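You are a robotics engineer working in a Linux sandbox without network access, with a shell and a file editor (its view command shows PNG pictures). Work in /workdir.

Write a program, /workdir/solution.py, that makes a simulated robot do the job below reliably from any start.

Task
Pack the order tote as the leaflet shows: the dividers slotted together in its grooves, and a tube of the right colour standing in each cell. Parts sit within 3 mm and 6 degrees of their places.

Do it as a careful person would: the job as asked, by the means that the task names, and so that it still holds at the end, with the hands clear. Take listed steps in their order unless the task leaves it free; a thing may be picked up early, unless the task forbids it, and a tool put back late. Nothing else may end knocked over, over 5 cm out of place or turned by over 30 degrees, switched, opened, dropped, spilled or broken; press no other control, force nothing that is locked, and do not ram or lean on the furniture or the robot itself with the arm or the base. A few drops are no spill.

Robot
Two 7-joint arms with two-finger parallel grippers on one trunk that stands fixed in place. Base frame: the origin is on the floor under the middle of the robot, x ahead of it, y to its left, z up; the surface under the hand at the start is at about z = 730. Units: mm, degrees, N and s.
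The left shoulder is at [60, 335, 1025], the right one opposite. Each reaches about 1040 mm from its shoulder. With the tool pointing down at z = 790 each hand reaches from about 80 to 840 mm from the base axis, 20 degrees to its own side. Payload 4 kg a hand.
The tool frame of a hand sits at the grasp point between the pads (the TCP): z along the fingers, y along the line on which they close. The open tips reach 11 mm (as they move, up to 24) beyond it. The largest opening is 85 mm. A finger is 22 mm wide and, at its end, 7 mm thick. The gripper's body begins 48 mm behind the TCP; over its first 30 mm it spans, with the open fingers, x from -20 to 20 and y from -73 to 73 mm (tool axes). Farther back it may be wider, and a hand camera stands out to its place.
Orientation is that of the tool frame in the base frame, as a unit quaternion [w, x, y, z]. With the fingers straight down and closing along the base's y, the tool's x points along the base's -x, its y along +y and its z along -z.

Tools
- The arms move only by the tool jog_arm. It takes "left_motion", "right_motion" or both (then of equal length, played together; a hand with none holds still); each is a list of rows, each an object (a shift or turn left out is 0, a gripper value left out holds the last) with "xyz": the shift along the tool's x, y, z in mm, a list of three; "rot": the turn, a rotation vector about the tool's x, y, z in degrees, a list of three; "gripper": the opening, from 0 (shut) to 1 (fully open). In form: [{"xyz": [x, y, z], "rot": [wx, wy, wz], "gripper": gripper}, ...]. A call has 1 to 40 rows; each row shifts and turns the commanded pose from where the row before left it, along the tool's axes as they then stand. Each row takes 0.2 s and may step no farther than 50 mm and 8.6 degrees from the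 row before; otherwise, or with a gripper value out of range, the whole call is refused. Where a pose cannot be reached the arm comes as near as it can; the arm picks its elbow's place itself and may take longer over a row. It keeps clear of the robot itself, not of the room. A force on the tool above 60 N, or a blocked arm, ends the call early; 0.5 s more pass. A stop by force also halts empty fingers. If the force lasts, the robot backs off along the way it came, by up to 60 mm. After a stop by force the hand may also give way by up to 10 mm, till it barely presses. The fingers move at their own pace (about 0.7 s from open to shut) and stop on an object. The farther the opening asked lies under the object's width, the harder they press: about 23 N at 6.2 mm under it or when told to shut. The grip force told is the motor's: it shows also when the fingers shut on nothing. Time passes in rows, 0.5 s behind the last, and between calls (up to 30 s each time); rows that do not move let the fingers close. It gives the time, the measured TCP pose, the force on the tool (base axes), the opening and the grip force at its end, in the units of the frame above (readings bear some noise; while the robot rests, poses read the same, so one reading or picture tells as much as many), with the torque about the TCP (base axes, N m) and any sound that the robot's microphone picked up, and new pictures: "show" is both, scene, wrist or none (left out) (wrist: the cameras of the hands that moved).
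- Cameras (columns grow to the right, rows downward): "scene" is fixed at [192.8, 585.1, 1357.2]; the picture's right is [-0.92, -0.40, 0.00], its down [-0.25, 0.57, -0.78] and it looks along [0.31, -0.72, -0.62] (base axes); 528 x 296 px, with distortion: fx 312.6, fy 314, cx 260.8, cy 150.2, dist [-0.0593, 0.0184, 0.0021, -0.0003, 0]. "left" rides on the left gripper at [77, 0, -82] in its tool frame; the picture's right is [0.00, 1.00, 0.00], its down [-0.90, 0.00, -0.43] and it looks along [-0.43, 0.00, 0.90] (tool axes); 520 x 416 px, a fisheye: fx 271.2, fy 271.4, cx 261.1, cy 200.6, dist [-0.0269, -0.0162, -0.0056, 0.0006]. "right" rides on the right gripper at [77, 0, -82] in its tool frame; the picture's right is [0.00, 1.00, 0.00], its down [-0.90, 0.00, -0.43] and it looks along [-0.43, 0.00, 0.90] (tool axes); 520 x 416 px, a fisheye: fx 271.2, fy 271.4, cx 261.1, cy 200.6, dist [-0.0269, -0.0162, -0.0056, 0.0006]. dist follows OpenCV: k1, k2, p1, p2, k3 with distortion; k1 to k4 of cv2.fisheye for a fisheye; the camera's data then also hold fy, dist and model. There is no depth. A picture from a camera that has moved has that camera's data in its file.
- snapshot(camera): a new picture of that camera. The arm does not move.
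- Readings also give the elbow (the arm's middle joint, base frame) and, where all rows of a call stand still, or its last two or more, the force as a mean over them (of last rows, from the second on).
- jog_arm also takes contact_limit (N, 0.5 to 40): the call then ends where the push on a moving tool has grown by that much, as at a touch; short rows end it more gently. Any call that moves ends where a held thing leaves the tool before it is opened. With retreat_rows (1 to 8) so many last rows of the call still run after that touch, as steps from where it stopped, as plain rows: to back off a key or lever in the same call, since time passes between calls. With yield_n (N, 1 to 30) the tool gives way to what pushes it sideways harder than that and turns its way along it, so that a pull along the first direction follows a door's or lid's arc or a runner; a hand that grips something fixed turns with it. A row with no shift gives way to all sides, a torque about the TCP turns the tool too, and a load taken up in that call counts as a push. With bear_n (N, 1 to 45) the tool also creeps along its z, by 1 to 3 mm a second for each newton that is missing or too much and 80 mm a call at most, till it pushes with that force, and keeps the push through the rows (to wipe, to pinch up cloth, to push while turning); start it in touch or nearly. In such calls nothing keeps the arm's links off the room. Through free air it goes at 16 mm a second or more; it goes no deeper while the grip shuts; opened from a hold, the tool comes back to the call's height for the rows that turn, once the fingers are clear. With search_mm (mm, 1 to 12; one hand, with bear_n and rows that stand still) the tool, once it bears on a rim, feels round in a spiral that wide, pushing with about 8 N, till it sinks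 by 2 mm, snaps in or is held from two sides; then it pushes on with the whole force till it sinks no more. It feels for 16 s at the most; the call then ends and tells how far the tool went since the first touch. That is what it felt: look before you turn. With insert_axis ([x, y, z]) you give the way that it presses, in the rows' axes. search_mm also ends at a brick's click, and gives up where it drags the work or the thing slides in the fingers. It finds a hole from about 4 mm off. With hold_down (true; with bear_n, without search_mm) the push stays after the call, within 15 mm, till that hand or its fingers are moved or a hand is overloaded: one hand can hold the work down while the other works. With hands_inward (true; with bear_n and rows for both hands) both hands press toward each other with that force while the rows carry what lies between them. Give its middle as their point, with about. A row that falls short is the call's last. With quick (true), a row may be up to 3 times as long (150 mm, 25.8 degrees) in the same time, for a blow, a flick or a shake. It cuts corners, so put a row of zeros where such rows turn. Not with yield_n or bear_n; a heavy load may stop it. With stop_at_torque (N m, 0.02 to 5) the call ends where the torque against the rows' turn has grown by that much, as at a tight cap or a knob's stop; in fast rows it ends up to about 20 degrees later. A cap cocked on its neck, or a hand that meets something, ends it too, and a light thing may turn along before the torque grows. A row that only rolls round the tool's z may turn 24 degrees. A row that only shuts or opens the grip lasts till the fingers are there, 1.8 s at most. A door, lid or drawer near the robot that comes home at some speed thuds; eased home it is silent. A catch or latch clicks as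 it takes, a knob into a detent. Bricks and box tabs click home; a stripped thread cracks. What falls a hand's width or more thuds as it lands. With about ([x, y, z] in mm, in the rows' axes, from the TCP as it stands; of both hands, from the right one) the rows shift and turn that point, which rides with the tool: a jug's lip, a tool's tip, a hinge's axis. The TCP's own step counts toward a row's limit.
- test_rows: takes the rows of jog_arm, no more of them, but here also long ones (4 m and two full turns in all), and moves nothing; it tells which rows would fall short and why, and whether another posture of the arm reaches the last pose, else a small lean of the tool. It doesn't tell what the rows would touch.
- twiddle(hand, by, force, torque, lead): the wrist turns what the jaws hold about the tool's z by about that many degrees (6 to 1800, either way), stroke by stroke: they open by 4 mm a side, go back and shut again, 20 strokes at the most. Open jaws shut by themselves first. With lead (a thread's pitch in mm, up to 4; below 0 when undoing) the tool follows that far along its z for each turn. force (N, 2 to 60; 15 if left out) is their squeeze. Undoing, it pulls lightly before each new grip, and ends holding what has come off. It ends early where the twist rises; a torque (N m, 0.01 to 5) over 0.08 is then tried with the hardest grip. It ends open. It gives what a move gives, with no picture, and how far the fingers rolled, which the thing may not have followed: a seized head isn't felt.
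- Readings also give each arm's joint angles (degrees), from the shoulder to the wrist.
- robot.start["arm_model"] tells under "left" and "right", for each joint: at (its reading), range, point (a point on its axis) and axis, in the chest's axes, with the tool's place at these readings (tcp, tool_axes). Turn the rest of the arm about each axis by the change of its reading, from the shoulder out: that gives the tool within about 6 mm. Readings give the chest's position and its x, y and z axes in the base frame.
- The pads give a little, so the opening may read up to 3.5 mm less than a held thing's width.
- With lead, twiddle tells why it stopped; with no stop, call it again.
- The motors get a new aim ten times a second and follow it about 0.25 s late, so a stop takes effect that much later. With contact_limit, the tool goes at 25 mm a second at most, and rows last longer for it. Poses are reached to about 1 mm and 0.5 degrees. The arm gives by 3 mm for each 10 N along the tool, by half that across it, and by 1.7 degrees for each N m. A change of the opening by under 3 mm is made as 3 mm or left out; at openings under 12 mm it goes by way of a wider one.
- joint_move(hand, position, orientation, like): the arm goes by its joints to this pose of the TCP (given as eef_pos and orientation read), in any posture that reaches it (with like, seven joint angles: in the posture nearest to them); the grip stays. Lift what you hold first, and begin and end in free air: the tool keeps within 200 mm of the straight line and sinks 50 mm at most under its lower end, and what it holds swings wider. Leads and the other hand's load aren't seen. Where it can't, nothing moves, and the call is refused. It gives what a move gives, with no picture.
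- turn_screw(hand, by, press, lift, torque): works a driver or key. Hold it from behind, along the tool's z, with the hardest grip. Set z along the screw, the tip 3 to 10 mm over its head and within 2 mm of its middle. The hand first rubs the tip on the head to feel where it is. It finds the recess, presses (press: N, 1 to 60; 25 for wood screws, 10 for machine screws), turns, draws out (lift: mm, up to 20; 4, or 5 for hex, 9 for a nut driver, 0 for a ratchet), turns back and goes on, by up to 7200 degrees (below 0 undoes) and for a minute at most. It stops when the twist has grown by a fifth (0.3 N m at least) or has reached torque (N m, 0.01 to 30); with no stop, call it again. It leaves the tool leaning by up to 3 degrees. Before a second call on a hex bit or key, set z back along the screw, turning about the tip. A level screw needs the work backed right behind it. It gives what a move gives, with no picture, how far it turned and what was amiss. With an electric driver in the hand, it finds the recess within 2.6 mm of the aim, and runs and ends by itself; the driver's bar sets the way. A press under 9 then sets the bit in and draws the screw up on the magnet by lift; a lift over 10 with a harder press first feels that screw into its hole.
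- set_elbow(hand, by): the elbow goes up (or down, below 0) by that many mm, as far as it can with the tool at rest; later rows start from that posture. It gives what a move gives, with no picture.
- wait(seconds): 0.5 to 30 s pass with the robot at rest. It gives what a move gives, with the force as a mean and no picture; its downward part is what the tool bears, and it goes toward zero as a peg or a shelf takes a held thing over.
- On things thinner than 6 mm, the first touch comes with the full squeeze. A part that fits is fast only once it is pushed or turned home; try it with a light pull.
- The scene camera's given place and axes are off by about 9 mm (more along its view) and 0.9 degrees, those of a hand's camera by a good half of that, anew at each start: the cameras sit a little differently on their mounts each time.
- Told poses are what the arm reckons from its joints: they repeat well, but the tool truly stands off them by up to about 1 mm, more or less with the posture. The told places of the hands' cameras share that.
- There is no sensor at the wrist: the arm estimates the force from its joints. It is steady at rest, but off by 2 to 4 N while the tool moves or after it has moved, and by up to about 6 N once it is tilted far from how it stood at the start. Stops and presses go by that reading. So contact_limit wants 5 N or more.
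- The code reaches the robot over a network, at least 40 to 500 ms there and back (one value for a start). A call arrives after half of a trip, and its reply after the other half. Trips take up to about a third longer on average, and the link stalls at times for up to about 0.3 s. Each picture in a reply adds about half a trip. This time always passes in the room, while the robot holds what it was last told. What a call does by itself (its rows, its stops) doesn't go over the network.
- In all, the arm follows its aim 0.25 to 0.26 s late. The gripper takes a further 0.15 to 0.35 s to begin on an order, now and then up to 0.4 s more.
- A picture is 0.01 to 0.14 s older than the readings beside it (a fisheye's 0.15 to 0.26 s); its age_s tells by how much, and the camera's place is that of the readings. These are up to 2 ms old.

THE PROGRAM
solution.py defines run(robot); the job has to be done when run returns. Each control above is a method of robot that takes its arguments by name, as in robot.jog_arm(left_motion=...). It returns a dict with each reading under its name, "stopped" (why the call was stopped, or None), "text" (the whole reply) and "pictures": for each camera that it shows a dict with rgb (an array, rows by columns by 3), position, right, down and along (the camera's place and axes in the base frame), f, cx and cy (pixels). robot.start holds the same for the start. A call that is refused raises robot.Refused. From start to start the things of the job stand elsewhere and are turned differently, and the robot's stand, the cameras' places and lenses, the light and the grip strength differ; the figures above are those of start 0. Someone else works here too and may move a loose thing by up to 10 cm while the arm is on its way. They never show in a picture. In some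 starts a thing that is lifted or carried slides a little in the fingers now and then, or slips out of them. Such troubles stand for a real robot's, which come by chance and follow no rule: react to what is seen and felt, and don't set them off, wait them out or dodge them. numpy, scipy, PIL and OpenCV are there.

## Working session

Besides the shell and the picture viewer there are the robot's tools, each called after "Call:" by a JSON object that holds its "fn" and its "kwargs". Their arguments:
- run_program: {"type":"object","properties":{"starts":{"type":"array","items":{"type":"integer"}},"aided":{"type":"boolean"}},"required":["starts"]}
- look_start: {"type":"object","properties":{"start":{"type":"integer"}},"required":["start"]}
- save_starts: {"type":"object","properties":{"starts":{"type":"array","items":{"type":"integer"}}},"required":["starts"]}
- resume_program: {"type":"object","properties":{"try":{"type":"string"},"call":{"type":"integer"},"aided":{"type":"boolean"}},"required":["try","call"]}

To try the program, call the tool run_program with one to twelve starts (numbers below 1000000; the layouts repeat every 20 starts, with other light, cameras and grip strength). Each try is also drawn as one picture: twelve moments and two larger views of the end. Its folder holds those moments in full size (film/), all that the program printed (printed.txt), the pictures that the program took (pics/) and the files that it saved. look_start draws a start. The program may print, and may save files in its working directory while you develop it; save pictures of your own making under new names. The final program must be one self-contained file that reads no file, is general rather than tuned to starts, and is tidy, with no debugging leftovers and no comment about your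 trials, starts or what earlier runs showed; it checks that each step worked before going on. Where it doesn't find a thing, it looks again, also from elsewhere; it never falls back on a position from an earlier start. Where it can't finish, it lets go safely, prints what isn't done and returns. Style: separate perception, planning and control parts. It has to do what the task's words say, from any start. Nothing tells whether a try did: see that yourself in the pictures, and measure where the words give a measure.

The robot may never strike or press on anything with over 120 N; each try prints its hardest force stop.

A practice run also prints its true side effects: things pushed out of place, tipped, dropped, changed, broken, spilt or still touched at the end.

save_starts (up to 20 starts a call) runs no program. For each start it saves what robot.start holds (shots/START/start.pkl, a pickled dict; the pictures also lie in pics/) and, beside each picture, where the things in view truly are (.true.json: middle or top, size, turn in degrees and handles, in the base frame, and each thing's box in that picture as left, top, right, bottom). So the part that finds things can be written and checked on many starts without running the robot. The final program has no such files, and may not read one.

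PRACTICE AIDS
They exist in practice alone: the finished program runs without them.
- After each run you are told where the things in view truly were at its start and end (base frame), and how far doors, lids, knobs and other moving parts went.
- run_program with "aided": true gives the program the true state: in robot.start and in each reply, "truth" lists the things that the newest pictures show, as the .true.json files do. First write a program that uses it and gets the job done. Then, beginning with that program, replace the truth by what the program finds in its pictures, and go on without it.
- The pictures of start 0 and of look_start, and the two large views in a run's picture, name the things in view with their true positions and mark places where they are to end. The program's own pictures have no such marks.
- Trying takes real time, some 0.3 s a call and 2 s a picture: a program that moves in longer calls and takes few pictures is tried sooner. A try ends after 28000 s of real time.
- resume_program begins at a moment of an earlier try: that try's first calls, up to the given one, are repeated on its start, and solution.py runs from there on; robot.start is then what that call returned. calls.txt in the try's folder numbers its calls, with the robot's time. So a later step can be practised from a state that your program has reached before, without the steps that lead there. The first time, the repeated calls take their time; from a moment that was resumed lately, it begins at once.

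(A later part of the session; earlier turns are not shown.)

Call:
{"fn": "run_program", "kwargs": {"starts": [1,2,3,4,5,6], "aided": true}}

```text
start 1: the program ran to its end; ended at 277 s after 144 calls; force stops 0; side effects: none; picture: runs/007_start1/film.png
truly, at the start (base frame, mm): long divider middle [360.0, -275.0, 763.0], turned -90.0 degrees; long divider middle [495.0, -275.0, 763.0], turned -90.0 degrees; short divider middle [315.0, -275.0, 763.0], turned -90.0 degrees; short divider middle [405.0, -275.0, 763.0], turned -90.0 degrees; short divider middle [450.0, -275.0, 763.0], turned -90.0 degrees; red capped tube middle [648.0, 237.0, 768.0], turned -36.0 degrees; red capped tube middle [370.0, 276.0, 777.0], turned -55.0 degrees; blue capped tube middle [369.0, 138.0, 777.0], turned -34.0 degrees; green capped tube middle [369.0, 206.0, 777.0], turned -77.0 degrees; yellow capped tube middle [442.0, 139.0, 777.0], turned -70.0 degrees; red capped tube middle [440.0, 210.0, 777.0], turned -91.0 degrees; blue capped tube middle [512.0, 140.0, 777.0], turned -108.0 degrees; blue capped tube middle [510.0, 209.0, 777.0], turned -73.0 degrees; yellow capped tube middle [300.0, 274.0, 777.0], turned -118.0 degrees; yellow capped tube middle [440.0, 274.0, 777.0], turned -69.0 degrees; red capped tube middle [299.0, 140.0, 777.0], turned -67.0 degrees
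truly, at the end (base frame, mm): long divider middle [461.0, -25.0, 767.0], turned -90.0 degrees; long divider middle [419.0, -25.0, 767.0], turned -90.0 degrees; short divider middle [440.0, 17.0, 767.0], turned -180.0 degrees; short divider middle [440.0, -25.0, 767.0], turned 180.0 degrees; short divider middle [441.0, -67.0, 767.0], turned -180.0 degrees; red capped tube middle [440.0, -3.0, 781.0], turned -35.0 degrees; red capped tube middle [397.0, -45.0, 781.0], turned -56.0 degrees; blue capped tube middle [482.0, -47.0, 781.0], turned -34.0 degrees; green capped tube middle [482.0, -88.0, 781.0], turned -77.0 degrees; yellow capped tube middle [440.0, 38.0, 781.0], turned -70.0 degrees; red capped tube middle [482.0, -5.0, 781.0], turned -91.0 degrees; blue capped tube middle [440.0, -46.0, 781.0], turned -108.0 degrees; blue capped tube middle [440.0, -88.0, 781.0], turned -75.0 degrees; yellow capped tube middle [398.0, 38.0, 781.0], turned -118.0 degrees; yellow capped tube middle [397.0, -4.0, 781.0], turned -69.0 degrees; red capped tube middle [482.0, 37.0, 781.0], turned -67.0 degrees
.5 t 237.7
l grip 0.47 39.7 0.0 [-0.1  0.8  1.1] [397.6  38.2 823.1]
l   [398.  38. 890.] err [ 0.1 -0.6  0.3] [0. 0. 0.] F [ 0.4  1.4 -0.1] o 39.7 t 240.6
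l  t09a [440. 274. 890.] err [-0.3 -0.1 -0.2] [-0.3 -0.   0.1] F [-0.1  0.   0. ] o 51.6 t 242.5
l   [440. 274. 890.] err [-0.2 -0.5 -0.2] [-0.1 -0.1  0.1] F [-0.2  0.   0.1] o 51.6 t 243.5
l   [440. 274. 819.] err [ 0.4 -0.7 -0.3] [-0.1 -0.1 -0. ] F [ 0.7 -0.2  0.5] o 51.6 t 244.7
l grip 0 34.0 37.8 [ 0.7 -0.2  0.8] [440.4 273.3 819. ]
l   [440. 274. 910.] err [-0.4 -0.5  0. ] [-0.1 -0.1  0.1] F [0.2 0.7 0.1] o 34.0 t 248.2
l  t09d [398.  -4. 905.] err [-0.4  0.1 -0.4] [-0.1 -0.1 -0. ] F [ 0.6  0.2 -0.9] o 34.0 t 250.7
   STOP stopped in row 19 (left hand): the force on the tool changed by as much as was asked; the commanded pose now lies on the row's line, as far along as the tool got
l   [398.  -4. 816.] err [ 0.1 -0.5  6.7] [-0.1 -0.1 -0. ] F [0.4 1.8 1.5] o 34.0 t 255.1
l grip 0.47 39.7 0.1 [0.6 1.6 1. ] [398.1  -4.5 822.7]
l   [398.  -4. 890.] err [ 0.   0.3 -0.1] [-0.   0.   0.1] F [0.8 1.  0.8] o 39.7 t 257.6
l  t10a [370. 276. 890.] err [-0.7 -0.1 -0.2] [-0.1 -0.1  0.1] F [-0.3  1.1  1.6] o 50.8 t 259.8
l   [370. 276. 890.] err [-0.6 -0.5 -0.4] [-0.1 -0.1  0.1] F [-0.3  1.1  1.5] o 50.8 t 260.8
l   [370. 276. 819.] err [-0.5 -0.9 -0.3] [-0.1  0.  -0. ] F [1.1 0.5 1.5] o 50.8 t 261.9
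l grip 0 33.2 37.7 [1.2 0.7 1.8] [369.5 275.2 818.9]
l   [370. 276. 910.] err [-0.2 -0.4  0.4] [-0.1 -0.1  0.1] F [-0.8 -0.5 -0.7] o 33.2 t 265.4
l  t10d [398. -46. 905.] err [-0.3 -0.3 -0.1] [-0.  -0.1 -0. ] F [0.1 1.1 1.3] o 33.2 t 268.2
   STOP stopped in row 19 (left hand): the force on the tool changed by as much as was asked; the commanded pose now lies on the row's line, as far along as the tool got
l   [398. -46. 816.] err [-0.4  0.   6.9] [-0.1 -0.1 -0. ] F [0.4 1.  1.2] o 33.2 t 272.6
l grip 0.47 40.5 0.1 [0.4 0.8 0.8] [397.5 -46.  822.8]
l   [398. -46. 890.] err [0.2 0.  0.6] [0. 0. 0.] F [0.  0.9 1.2] o 40.5 t 275.1
l  end [440. -25. 900.] err [ 0.8 -0.1  0.1] [ 0.2 -0.   0. ] F [-0.9  1.5  0.7] o 85.3 t 277.1

start 2: the program ran to its end; ended at 266 s after 141 calls; force stops 0; side effects: none; picture: runs/007_start2/film.png
truly, at the start (base frame, mm): long divider middle [410.0, -225.0, 763.0], turned -90.0 degrees; long divider middle [545.0, -225.0, 763.0], turned -90.0 degrees; short divider middle [365.0, -225.0, 763.0], turned -90.0 degrees; short divider middle [455.0, -225.0, 763.0], turned -90.0 degrees; short divider middle [500.0, -225.0, 763.0], turned -90.0 degrees; red capped tube middle [646.0, 288.0, 768.0], turned 111.0 degrees; red capped tube middle [420.0, 326.0, 777.0], turned -55.0 degrees; blue capped tube middle [419.0, 188.0, 777.0], turned -34.0 degrees; green capped tube middle [419.0, 256.0, 777.0], turned -77.0 degrees; yellow capped tube middle [492.0, 189.0, 777.0], turned -70.0 degrees; red capped tube middle [490.0, 260.0, 777.0], turned -91.0 degrees; blue capped tube middle [562.0, 190.0, 777.0], turned -108.0 degrees; blue capped tube middle [560.0, 259.0, 777.0], turned -73.0 degrees; yellow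 capped tube middle [350.0, 324.0, 777.0], turned -118.0 degrees; yellow capped tube middle [490.0, 324.0, 777.0], turned -69.0 degrees; red capped tube middle [349.0, 190.0, 777.0], turned -67.0 degrees
truly, at the end (base frame, mm): long divider middle [511.0, 25.0, 767.0], turned -90.0 degrees; long divider middle [469.0, 25.0, 767.0], turned -90.0 degrees; short divider middle [491.0, 67.0, 767.0], turned -180.0 degrees; short divider middle [490.0, 24.0, 767.0], turned 180.0 degrees; short divider middle [490.0, -17.0, 767.0], turned 180.0 degrees; red capped tube middle [490.0, 47.0, 781.0], turned 111.0 degrees; red capped tube middle [447.0, 4.0, 781.0], turned -56.0 degrees; blue capped tube middle [532.0, 3.0, 781.0], turned -34.0 degrees; green capped tube middle [384.0, 222.0, 756.0], turned -44.0 degrees; yellow capped tube middle [490.0, 88.0, 781.0], turned -70.0 degrees; red capped tube middle [532.0, 45.0, 781.0], turned -91.0 degrees; blue capped tube middle [490.0, 4.0, 781.0], turned -104.0 degrees; blue capped tube middle [490.0, -38.0, 781.0], turned -73.0 degrees; yellow capped tube middle [448.0, 88.0, 781.0], turned -118.0 degrees; yellow capped tube middle [448.0, 47.0, 781.0], turned -69.0 degrees; red capped tube middle [531.0, 87.0, 781.0], turned -67.0 degrees

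l   [448.  88. 890.] err [ 0.  -0.5 -0.2] [0. 0. 0.] F [ 0.1  1.2 -0.2] o 39.7 t 229.1
l  t09a [490. 324. 890.] err [ 0.4  0.2 -0.2] [-0.1  0.  -0. ] F [ 0.6 -0.2  0.1] o 50.8 t 231.1
l   [490. 324. 890.] err [ 0.4 -0.2  0. ] [-0.  -0.1 -0. ] F [0.7 0.1 0.1] o 50.8 t 232.1
l   [490. 324. 819.] err [ 0.  -0.2 -0.1] [-0.  -0.1 -0. ] F [0.5 0.2 1.4] o 50.8 t 233.3
l grip 0 34.1 32.7 [0.4 0.2 1.1] [490.  323.9 819.1]
l   [490. 324. 910.] err [0.7 0.  0.5] [-0.  -0.1 -0. ] F [ 0.5 -0.5 -1.1] o 34.1 t 236.7
l  t09d [448.  46. 905.] err [-0.1  0.3 -0.5] [-0.  -0.1 -0.2] F [ 0.3  0.9 -0.1] o 34.1 t 239.3
   STOP stopped in row 19 (left hand): the force on the tool changed by as much as was asked; the commanded pose now lies on the row's line, as far along as the tool got
l   [448.  46. 816.] err [0.1 0.8 7. ] [ 0.1 -0.  -0.2] F [-0.2  0.4  1.4] o 34.1 t 243.7
l grip 0.47 40.0 0.0 [0.1 0.3 1.1] [448.1  46.8 823.1]
l   [448.  46. 890.] err [0.1 0.4 0.1] [-0.1 -0.1 -0. ] F [0.4 0.9 0. ] o 40.0 t 246.7
l  t10a [420. 326. 890.] err [-1.   0.3 -0.5] [-0.2 -0.2 -0. ] F [-0.3 -0.3  0.2] o 50.8 t 248.9
l   [420. 326. 890.] err [-0.9  0.  -0.7] [-0.  -0.1 -0. ] F [-0.3 -0.3  0.1] o 50.8 t 249.9
l   [420. 326. 819.] err [-1.5 -0.2 -0.8] [-0.  -0.1 -0. ] F [0.  0.9 0.8] o 50.8 t 251.0
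l grip 0 33.2 32.7 [0.1 0.8 1.1] [418.5 325.9 818.4]
l   [420. 326. 910.] err [-0.9 -0.1  0. ] [-0.  -0.1 -0. ] F [ 0.3 -0.3 -0.3] o 33.2 t 254.3
l  t10d [448.   4. 905.] err [-0.7  0.2  0.2] [ 0.1 -0.  -0. ] F [-0.3 -0.1  0.9] o 33.2 t 257.0
   EV slide red capped tube [-0.6  1.   3.3] tilt 0 yaw -56.0
   STOP stopped in row 18 (left hand): the force on the tool changed by as much as was asked; the commanded pose now lies on the row's line, as far along as the tool got
l   [448.   4. 816.] err [-0.8  0.2  9.3] [-0.  -0.1 -0.2] F [-0.4  0.8  2.1] o 33.2 t 261.3
l grip 0.47 40.3 0.1 [-0.6  0.5  1.5] [447.2   4.2 825.3]
l   [448.   4. 890.] err [ 0.5  0.3 -0.1] [-0.   0.   0.1] F [-0.8 -0.1  0. ] o 40.3 t 263.8
l  end [490.  25. 900.] err [ 1.5  0.3 -0.1] [0.  0.2 0.3] F [-0.4  0.2  0.4] o 85.2 t 265.8

start 3: the program ran to its end; ended at 272 s after 144 calls; force stops 0; side effects: none; picture: runs/007_start3/film.png
truly, at the start (base frame, mm): long divider middle [360.0, -275.0, 763.0], turned -90.0 degrees; long divider middle [495.0, -275.0, 763.0], turned -90.0 degrees; short divider middle [315.0, -275.0, 763.0], turned -90.0 degrees; short divider middle [405.0, -275.0, 763.0], turned -90.0 degrees; short divider middle [450.0, -275.0, 763.0], turned -90.0 degrees; red capped tube middle [612.0, 264.0, 768.0], turned 18.0 degrees; red capped tube middle [370.0, 276.0, 777.0], turned -55.0 degrees; blue capped tube middle [369.0, 138.0, 777.0], turned -34.0 degrees; green capped tube middle [369.0, 206.0, 777.0], turned -77.0 degrees; yellow capped tube middle [442.0, 139.0, 777.0], turned -70.0 degrees; red capped tube middle [440.0, 209.0, 777.0], turned -91.0 degrees; blue capped tube middle [512.0, 140.0, 777.0], turned -108.0 degrees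; blue capped tube middle [510.0, 209.0, 777.0], turned -73.0 degrees; yellow capped tube middle [300.0, 274.0, 777.0], turned -118.0 degrees; yellow capped tube middle [440.0, 274.0, 777.0], turned -69.0 degrees; red capped tube middle [299.0, 140.0, 777.0], turned -67.0 degrees
truly, at the end (base frame, mm): long divider middle [461.0, -25.0, 767.0], turned -90.0 degrees; long divider middle [419.0, -25.0, 767.0], turned -90.0 degrees; short divider middle [440.0, 16.0, 767.0], turned -180.0 degrees; short divider middle [439.0, -25.0, 767.0], turned 180.0 degrees; short divider middle [440.0, -67.0, 767.0], turned -180.0 degrees; red capped tube middle [440.0, -4.0, 781.0], turned 18.0 degrees; red capped tube middle [399.0, -45.0, 781.0], turned -56.0 degrees; blue capped tube middle [483.0, -46.0, 781.0], turned -34.0 degrees; green capped tube middle [482.0, -89.0, 781.0], turned -77.0 degrees; yellow capped tube middle [439.0, 38.0, 781.0], turned -70.0 degrees; red capped tube middle [483.0, -4.0, 781.0], turned -91.0 degrees; blue capped tube middle [441.0, -46.0, 781.0], turned -108.0 degrees; blue capped tube middle [440.0, -88.0, 781.0], turned -73.0 degrees; yellow capped tube middle [398.0, 37.0, 781.0], turned -118.0 degrees; yellow capped tube middle [397.0, -3.0, 781.0], turned -69.0 degrees; red capped tube middle [482.0, 38.0, 781.0], turned -67.0 degrees
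-0.3  7.1] [-0.3 -0.1 -0. ] F [0.5 3.2 3.8] o 33.6 t 233.3
l grip 0.47 40.2 0.0 [0.7 3.2 3.4] [397.4  37.7 823. ]
l   [398.  38. 890.] err [ 0.4 -0.9 -0.1] [0. 0. 0.] F [ 2.   1.2 -0.3] o 40.2 t 235.8
l  t09a [440. 274. 890.] err [0.4 0.7 0.8] [ 0.   0.1 -0. ] F [-0.9  3.   2.2] o 51.4 t 237.7
l   [440. 274. 890.] err [0.4 0.2 0.7] [ 0.   0.1 -0. ] F [-0.8  3.2  2.3] o 51.4 t 238.7
l   [440. 274. 819.] err [ 0.8 -0.1  0.2] [ 0.   0.1 -0.2] F [1.1 3.2 0.2] o 51.4 t 239.8
l grip 0 33.9 44.6 [1.2 3.2 0.5] [440.8 274.  819.3]
l   [440. 274. 910.] err [ 0.4 -0.4  0.8] [ 0.   0.1 -0.2] F [1.  2.  0.8] o 33.9 t 243.2
l  t09d [398.  -4. 905.] err [ 0.3 -0.2 -0.5] [ 0.   0.1 -0.2] F [ 1.9  2.2 -0.1] o 33.9 t 245.8
   STOP stopped in row 19 (left hand): the force on the tool changed by as much as was asked; the commanded pose now lies on the row's line, as far along as the tool got
l   [398.  -4. 816.] err [0.  0.  7.4] [ 0.   0.1 -0.2] F [0.7 1.  2.9] o 33.9 t 250.1
l grip 0.47 39.5 0.0 [0.8 1.  2.7] [398.   -4.  823.4]
l   [398.  -4. 890.] err [0.8 0.4 0.2] [0. 0. 0.] F [1.5 3.6 1.5] o 39.5 t 252.6
l  t10a [370. 276. 890.] err [ 0.7  0.7 -0.1] [-0.1  0.  -0.2] F [1.6 2.1 4.1] o 50.8 t 254.8
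l   [370. 276. 890.] err [0.  0.3 0. ] [ 0.   0.1 -0.2] F [1.6 2.4 4.1] o 50.8 t 255.8
l   [370. 276. 819.] err [-0.3  0.4  0.1] [ 0.   0.1 -0.2] F [0.5 1.4 2. ] o 50.8 t 256.9
l grip 0 33.2 44.8 [0.5 1.4 2.3] [369.7 276.4 819.3]
l   [370. 276. 910.] err [0.2 0.1 0.3] [ 0.   0.1 -0.2] F [1.1 0.7 3.2] o 33.2 t 260.3
l  t10d [398. -46. 905.] err [0.4 0.7 0.4] [-0.1 -0.1 -0.1] F [1.  2.2 3.4] o 33.2 t 263.1
   STOP stopped in row 19 (left hand): the force on the tool changed by as much as was asked; the commanded pose now lies on the row's line, as far along as the tool got
l   [398. -46. 816.] err [0.6 0.7 6. ] [-0.1 -0.1 -0.1] F [0.8 1.6 2.9] o 33.2 t 267.6
l grip 0.47 40.2 0.1 [1.1 1.4 2.6] [398.6 -45.3 821.9]
l   [398. -46. 890.] err [ 0.  -0.2  0.4] [0. 0. 0.] F [1.6 2.1 1.4] o 40.2 t 270.1
l  end [440. -25. 900.] err [-0.2  0.1  0.3] [-0.2  0.   0.2] F [1.  2.2 2.5] o 84.7 t 272.0

start 4: the program ran to its end; ended at 274 s after 144 calls; force stops 0; side effects: none; picture: runs/007_start4/film.png
truly, at the start (base frame, mm): long divider middle [360.0, -275.0, 763.0], turned -90.0 degrees; long divider middle [495.0, -275.0, 763.0], turned -90.0 degrees; short divider middle [315.0, -275.0, 763.0], turned -90.0 degrees; short divider middle [405.0, -275.0, 763.0], turned -90.0 degrees; short divider middle [450.0, -275.0, 763.0], turned -90.0 degrees; red capped tube middle [510.0, 275.0, 777.0], turned -42.0 degrees; red capped tube middle [370.0, 276.0, 777.0], turned -55.0 degrees; blue capped tube middle [369.0, 138.0, 777.0], turned -34.0 degrees; green capped tube middle [369.0, 206.0, 777.0], turned -77.0 degrees; yellow capped tube middle [436.0, 120.0, 777.0], turned 116.0 degrees; red capped tube middle [440.0, 210.0, 777.0], turned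 -91.0 degrees; blue capped tube middle [512.0, 140.0, 777.0], turned -108.0 degrees; blue capped tube middle [510.0, 209.0, 777.0], turned -73.0 degrees; yellow capped tube middle [300.0, 274.0, 777.0], turned -118.0 degrees; yellow capped tube middle [440.0, 274.0, 777.0], turned -69.0 degrees; red capped tube middle [299.0, 140.0, 777.0], turned -67.0 degrees
truly, at the end (base frame, mm): long divider middle [460.0, -25.0, 767.0], turned -90.0 degrees; long divider middle [418.0, -25.0, 767.0], turned -90.0 degrees; short divider middle [439.0, 17.0, 767.0], turned 180.0 degrees; short divider middle [439.0, -25.0, 767.0], turned 180.0 degrees; short divider middle [438.0, -67.0, 767.0], turned 180.0 degrees; red capped tube middle [440.0, -4.0, 781.0], turned -42.0 degrees; red capped tube middle [397.0, -45.0, 781.0], turned -56.0 degrees; blue capped tube middle [483.0, -47.0, 781.0], turned -34.0 degrees; green capped tube middle [482.0, -88.0, 781.0], turned -77.0 degrees; yellow capped tube middle [440.0, 37.0, 781.0], turned 116.0 degrees; red capped tube middle [483.0, -4.0, 781.0], turned -91.0 degrees; blue capped tube middle [440.0, -46.0, 781.0], turned -108.0 degrees; blue capped tube middle [441.0, -88.0, 781.0], turned -73.0 degrees; yellow capped tube middle [398.0, 38.0, 781.0], turned -118.0 degrees; yellow capped tube middle [397.0, -3.0, 781.0], turned -69.0 degrees; red capped tube middle [482.0, 37.0, 781.0], turned -67.0 degrees
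0.9] o 33.5 t 234.6
l grip 0.47 39.7 0.0 [0.3 1.8 0.4] [397.5  38.2 822.8]
l   [398.  38. 890.] err [ 0.5 -0.3  0.2] [0. 0. 0.] F [ 0.2  1.  -1.6] o 39.7 t 237.2
l  t09a [440. 274. 890.] err [0.2 0.4 0.2] [-0.1 -0.1 -0.2] F [ 0.1 -0.9  0.4] o 50.8 t 239.2
l   [440. 274. 890.] err [0.3 0.  0.2] [-0.  -0.1 -0.2] F [ 0.  -0.8  0.3] o 50.8 t 240.2
l   [440. 274. 819.] err [ 0.4 -0.7 -0.2] [-0.1 -0.1 -0.2] F [ 0.8 -0.2  0.1] o 50.8 t 241.4
l grip 0 34.1 26.9 [1.  0.  0.1] [440.4 273.4 818.9]
l   [440. 274. 910.] err [-0.1 -0.3  0.4] [-0.1 -0.1 -0.2] F [ 2.   0.8 -2.1] o 34.1 t 244.9
l  t09d [398.  -4. 905.] err [ 0.3 -0.1 -0.3] [-0.2  0.1 -0. ] F [-0.3 -0.2 -1.5] o 34.1 t 247.4
   STOP stopped in row 19 (left hand): the force on the tool changed by as much as was asked; the commanded pose now lies on the row's line, as far along as the tool got
l   [398.  -4. 816.] err [-0.1  0.2  7. ] [-0.2  0.1 -0. ] F [ 2.7 -0.6  1. ] o 34.1 t 251.8
l grip 0.47 40.0 0.0 [ 2.7 -0.4  1. ] [397.9  -3.8 823. ]
l   [398.  -4. 890.] err [-0.1 -0.3  0.3] [0. 0. 0.] F [ 2.3  0.2 -0.6] o 40.0 t 254.4
l  t10a [370. 276. 890.] err [ 0.2 -0.2  0.3] [-0.2  0.1 -0. ] F [ 0.5 -1.2  0.1] o 50.8 t 256.5
l   [370. 276. 890.] err [ 0.3 -0.2  0.4] [-0.2  0.1 -0. ] F [ 0.6 -1.2  0.1] o 50.8 t 257.6
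l   [370. 276. 819.] err [0.1 0.3 0.4] [ 0.  0. -0.] F [1.  0.7 2.1] o 50.8 t 258.8
l grip 0 33.2 26.4 [0.4 0.3 2.4] [370.  276.3 819.6]
l   [370. 276. 910.] err [ 0.5 -0.1  0.3] [-0.  -0.1 -0. ] F [ 1.3 -0.7 -2.7] o 33.2 t 261.7
l  t10d [398. -46. 905.] err [-0.8 -0.1  0.1] [ 0.  0. -0.] F [ 1.3  0.8 -0.6] o 33.2 t 264.5
   STOP stopped in row 19 (left hand): the force on the tool changed by as much as was asked; the commanded pose now lies on the row's line, as far along as the tool got
l   [398. -46. 816.] err [-0.8  0.3  7.5] [ 0.  0. -0.] F [ 0.8 -0.9  0.6] o 33.2 t 268.9
l grip 0.47 40.3 0.2 [ 1.  -1.2  0. ] [397.2 -45.7 823.5]
l   [398. -46. 890.] err [0.3 0.1 0.1] [0. 0. 0.] F [ 0.8  0.4 -0.8] o 40.3 t 272.0
l  end [440. -25. 900.] err [ 0.2 -0.5  0.5] [-0.1 -0.2  0. ] F [0.8 0.9 0.7] o 84.9 t 274.0

start 5: the program ran to its end; ended at 272 s after 144 calls; force stops 0; side effects: none; picture: runs/007_start5/film.png
truly, at the start (base frame, mm): long divider middle [360.0, -275.0, 763.0], turned -90.0 degrees; long divider middle [495.0, -275.0, 763.0], turned -90.0 degrees; short divider middle [315.0, -275.0, 763.0], turned -90.0 degrees; short divider middle [405.0, -275.0, 763.0], turned -90.0 degrees; short divider middle [450.0, -275.0, 763.0], turned -90.0 degrees; red capped tube middle [537.0, 272.0, 777.0], turned 164.0 degrees; red capped tube middle [370.0, 276.0, 777.0], turned -55.0 degrees; blue capped tube middle [369.0, 138.0, 777.0], turned -34.0 degrees; green capped tube middle [369.0, 206.0, 777.0], turned -77.0 degrees; yellow capped tube middle [442.0, 139.0, 777.0], turned -70.0 degrees; red capped tube middle [440.0, 210.0, 777.0], turned -91.0 degrees; blue capped tube middle [512.0, 140.0, 777.0], turned -108.0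 degrees; blue capped tube middle [510.0, 209.0, 777.0], turned -73.0 degrees; yellow capped tube middle [300.0, 274.0, 777.0], turned -118.0 degrees; yellow capped tube middle [451.0, 278.0, 777.0], turned -73.0 degrees; red capped tube middle [299.0, 140.0, 777.0], turned -67.0 degrees
truly, at the end (base frame, mm): long divider middle [460.0, -26.0, 767.0], turned -90.0 degrees; long divider middle [418.0, -26.0, 767.0], turned -90.0 degrees; short divider middle [439.0, 16.0, 767.0], turned -180.0 degrees; short divider middle [439.0, -26.0, 767.0], turned -180.0 degrees; short divider middle [439.0, -68.0, 767.0], turned -180.0 degrees; red capped tube middle [440.0, -4.0, 781.0], turned 164.0 degrees; red capped tube middle [398.0, -45.0, 781.0], turned -56.0 degrees; blue capped tube middle [483.0, -47.0, 781.0], turned -34.0 degrees; green capped tube middle [482.0, -87.0, 781.0], turned -77.0 degrees; yellow capped tube middle [440.0, 38.0, 781.0], turned -70.0 degrees; red capped tube middle [482.0, -5.0, 781.0], turned -91.0 degrees; blue capped tube middle [441.0, -45.0, 781.0], turned -108.0 degrees; blue capped tube middle [441.0, -88.0, 781.0], turned -73.0 degrees; yellow capped tube middle [398.0, 38.0, 781.0], turned -118.0 degrees; yellow capped tube middle [399.0, -5.0, 781.0], turned -73.0 degrees; red capped tube middle [482.0, 38.0, 781.0], turned -67.0 degrees
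7 39.4 0.0 [ 0.2 -1.5 -1. ] [398.1  37.2 823.1]
l   [398.  38. 890.] err [0.2 0.  0.2] [-0.  -0.1  0. ] F [ 0.7 -0.6 -1.3] o 39.4 t 236.0
l  t09a [451. 278. 890.] err [-0.5  0.8  0. ] [-0.2  0.1 -0. ] F [ 0.4 -1.5  1.1] o 50.7 t 238.1
l   [451. 278. 890.] err [-0.4  0.5  0.2] [-0.2  0.1 -0. ] F [ 0.4 -1.5  1.1] o 50.7 t 239.1
l   [451. 278. 819.] err [-0.4  0.  -0.1] [-0.2  0.1 -0. ] F [ 0.4 -1.7 -0.2] o 50.7 t 240.3
l grip 0 33.7 30.9 [ 1.3 -0.4 -0.9] [451.3 277.8 818.9]
l   [451. 278. 910.] err [-0.3 -0.3  0.1] [-0.2  0.1 -0. ] F [ 1.1 -1.7 -2.1] o 33.7 t 243.7
l  t09d [398.  -4. 905.] err [ 0.1 -0.9 -0.8] [-0.2  0.2 -0. ] F [ 0.5 -0.2 -0.6] o 33.7 t 246.3
   STOP stopped in row 19 (left hand): the force on the tool changed by as much as was asked; the commanded pose now lies on the row's line, as far along as the tool got
l   [398.  -4. 816.] err [ 0.5 -0.6  6.9] [-0.1 -0.1 -0. ] F [-1.4 -1.5  0.9] o 33.7 t 250.7
l grip 0.47 39.4 0.0 [-1.  -1.7  0.5] [398.5  -4.6 822.9]
l   [398.  -4. 890.] err [ 0.2 -0.4  0.7] [0. 0. 0.] F [-0.6 -1.3 -0.7] o 39.4 t 253.5
l  t10a [370. 276. 890.] err [-0.7  0.5 -0.2] [-0.3 -0.   0.1] F [-1.  -2.1  0. ] o 50.7 t 255.7
l   [370. 276. 890.] err [-0.5  0.  -0.4] [-0.2  0.1 -0. ] F [-1.  -2.2 -0.1] o 50.7 t 256.7
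l   [370. 276. 819.] err [-0.1 -0.3  0.2] [-0.2  0.1 -0. ] F [-0.2 -2.  -0.3] o 50.7 t 257.8
l grip 0 33.3 31.3 [-0.1 -2.  -0.2] [369.9 275.9 819.3]
l   [370. 276. 910.] err [ 0.3 -0.5  0.5] [-0.2  0.1 -0. ] F [ 0.8 -2.5 -2.1] o 33.3 t 260.6
l  t10d [398. -46. 905.] err [-0.5 -0.1  0.2] [-0.1  0.  -0. ] F [ 1.1 -1.2 -1.5] o 33.3 t 263.3
   STOP stopped in row 19 (left hand): the force on the tool changed by as much as was asked; the commanded pose now lies on the row's line, as far along as the tool got
l   [398. -46. 816.] err [0.  0.3 7.2] [-0.1  0.  -0. ] F [-0.4 -1.7  1. ] o 33.3 t 267.7
l grip 0.47 40.5 0.2 [-0.4 -1.6  0.8] [398.  -45.7 823.2]
l   [398. -46. 890.] err [-0.3  0.7  0.3] [0. 0. 0.] F [-0.2 -2.4  0.6] o 40.5 t 270.2
l  end [440. -25. 900.] err [0.5 0.9 0.2] [-0.2 -0.1  0.2] F [1.4 0.  0.6] o 85.3 t 272.2

start 6: the program ran to its end; ended at 277 s after 144 calls; force stops 0; side effects: none; picture: runs/007_start6/film.png
truly, at the start (base frame, mm): long divider middle [360.0, -275.0, 763.0], turned -90.0 degrees; long divider middle [495.0, -275.0, 763.0], turned -90.0 degrees; short divider middle [315.0, -275.0, 763.0], turned -90.0 degrees; short divider middle [405.0, -275.0, 763.0], turned -90.0 degrees; short divider middle [450.0, -275.0, 763.0], turned -90.0 degrees; red capped tube middle [534.0, 266.0, 777.0], turned -57.0 degrees; red capped tube middle [370.0, 276.0, 777.0], turned -55.0 degrees; blue capped tube middle [369.0, 138.0, 777.0], turned -34.0 degrees; green capped tube middle [369.0, 206.0, 777.0], turned -77.0 degrees; yellow capped tube middle [432.0, 111.0, 777.0], turned -67.0 degrees; red capped tube middle [440.0, 210.0, 777.0], turned -91.0 degrees; blue capped tube middle [525.0, 136.0, 777.0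], turned -92.0 degrees; blue capped tube middle [510.0, 209.0, 777.0], turned -73.0 degrees; yellow capped tube middle [300.0, 274.0, 777.0], turned -118.0 degrees; yellow capped tube middle [440.0, 274.0, 777.0], turned -69.0 degrees; red capped tube middle [299.0, 140.0, 777.0], turned -67.0 degrees
truly, at the end (base frame, mm): long divider middle [461.0, -25.0, 767.0], turned -90.0 degrees; long divider middle [419.0, -25.0, 767.0], turned -90.0 degrees; short divider middle [440.0, 17.0, 767.0], turned -180.0 degrees; short divider middle [440.0, -25.0, 767.0], turned 180.0 degrees; short divider middle [440.0, -66.0, 767.0], turned 180.0 degrees; red capped tube middle [440.0, -4.0, 781.0], turned -57.0 degrees; red capped tube middle [398.0, -45.0, 781.0], turned -55.0 degrees; blue capped tube middle [441.0, -47.0, 781.0], turned -34.0 degrees; green capped tube middle [482.0, -88.0, 781.0], turned -77.0 degrees; yellow capped tube middle [441.0, 38.0, 781.0], turned -67.0 degrees; red capped tube middle [483.0, -4.0, 781.0], turned -91.0 degrees; blue capped tube middle [483.0, -46.0, 781.0], turned -92.0 degrees; blue capped tube middle [441.0, -88.0, 781.0], turned -73.0 degrees; yellow capped tube middle [398.0, 39.0, 781.0], turned -118.0 degrees; yellow capped tube middle [398.0, -4.0, 781.0], turned -69.0 degrees; red capped tube middle [483.0, 38.0, 781.0], turned -67.0 degrees
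9.6 0.1 [-0.9  1.5  0.2] [398.1  38.8 823.1]
l   [398.  38. 890.] err [ 0.1 -0.4  0.2] [0. 0. 0.] F [-1.5  1.2 -0.4] o 39.6 t 239.5
l  t09a [440. 274. 890.] err [-0.3 -0.3  0.2] [-0.1  0.   0.1] F [-0.6  0.8 -0.5] o 50.7 t 241.7
l   [440. 274. 890.] err [-0.3 -0.4  0.2] [-0.1  0.   0.1] F [-0.7  0.8 -0.5] o 50.7 t 242.8
l   [440. 274. 819.] err [-0.5 -0.3  0.2] [-0.1  0.  -0. ] F [-1.9  1.9 -0.4] o 50.7 t 244.0
l grip 0 33.9 32.1 [-1.6  1.8 -0.2] [439.4 274.  819.3]
l   [440. 274. 910.] err [-0.6 -0.4  1.3] [-0.1  0.   0.1] F [-0.1  0.8 -1.5] o 33.9 t 247.3
l  t09d [398.  -4. 905.] err [ 0.2  0.4 -0.5] [-0.1  0.   0.1] F [-0.8  0.8 -0.8] o 33.9 t 249.9
   STOP stopped in row 19 (left hand): the force on the tool changed by as much as was asked; the commanded pose now lies on the row's line, as far along as the tool got
l   [398.  -4. 816.] err [ 0.2 -0.2  7.5] [-0.1  0.  -0. ] F [-1.1  1.7  0.3] o 33.9 t 254.3
l grip 0.47 39.9 0.1 [-0.9  1.5  0. ] [398.3  -4.2 823.5]
l   [398.  -4. 890.] err [0.3 0.6 0.1] [-0.   0.   0.1] F [-0.2  1.1 -0.6] o 39.9 t 256.9
l  t10a [370. 276. 890.] err [-0.3  0.2  0.5] [-0.1  0.   0.1] F [-1.1  0.7 -0.3] o 50.7 t 259.1
l   [370. 276. 890.] err [-0.2 -0.3  0.3] [-0.1  0.   0.1] F [-1.   0.7 -0.3] o 50.7 t 260.1
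l   [370. 276. 819.] err [-0.6 -0.1 -0.3] [-0.   0.3  0.1] F [-0.5  0.4 -0.3] o 50.7 t 261.4
l grip 0 33.3 31.5 [-0.3  0.6 -0.2] [369.5 275.9 818.9]
l   [370. 276. 910.] err [-0.2 -0.3  0.5] [-0.1  0.  -0. ] F [-0.9  0.8 -0.2] o 33.3 t 264.7
l  t10d [398. -46. 905.] err [-0.7  0.4 -0.2] [-0.1  0.  -0. ] F [-0.5  1.  -1.7] o 33.3 t 267.5
   STOP stopped in row 18 (left hand): the force on the tool changed by as much as was asked; the commanded pose now lies on the row's line, as far along as the tool got
l   [398. -46. 816.] err [-0.3  0.6  7.2] [-0.1  0.   0.1] F [0.  0.1 0.9] o 33.3 t 271.9
l grip 0.47 40.5 0.1 [0.  0.1 0.5] [397.7 -45.4 823.2]
l   [398. -46. 890.] err [ 0.  -0.2  0. ] [0. 0. 0.] F [-2.  -0.1 -0.5] o 40.5 t 274.8
l  end [440. -25. 900.] err [ 0.6 -0.3 -0.3] [-0.1 -0.1 -0.2] F [-1.3  1.5 -0.2] o 85.2 t 276.8
```

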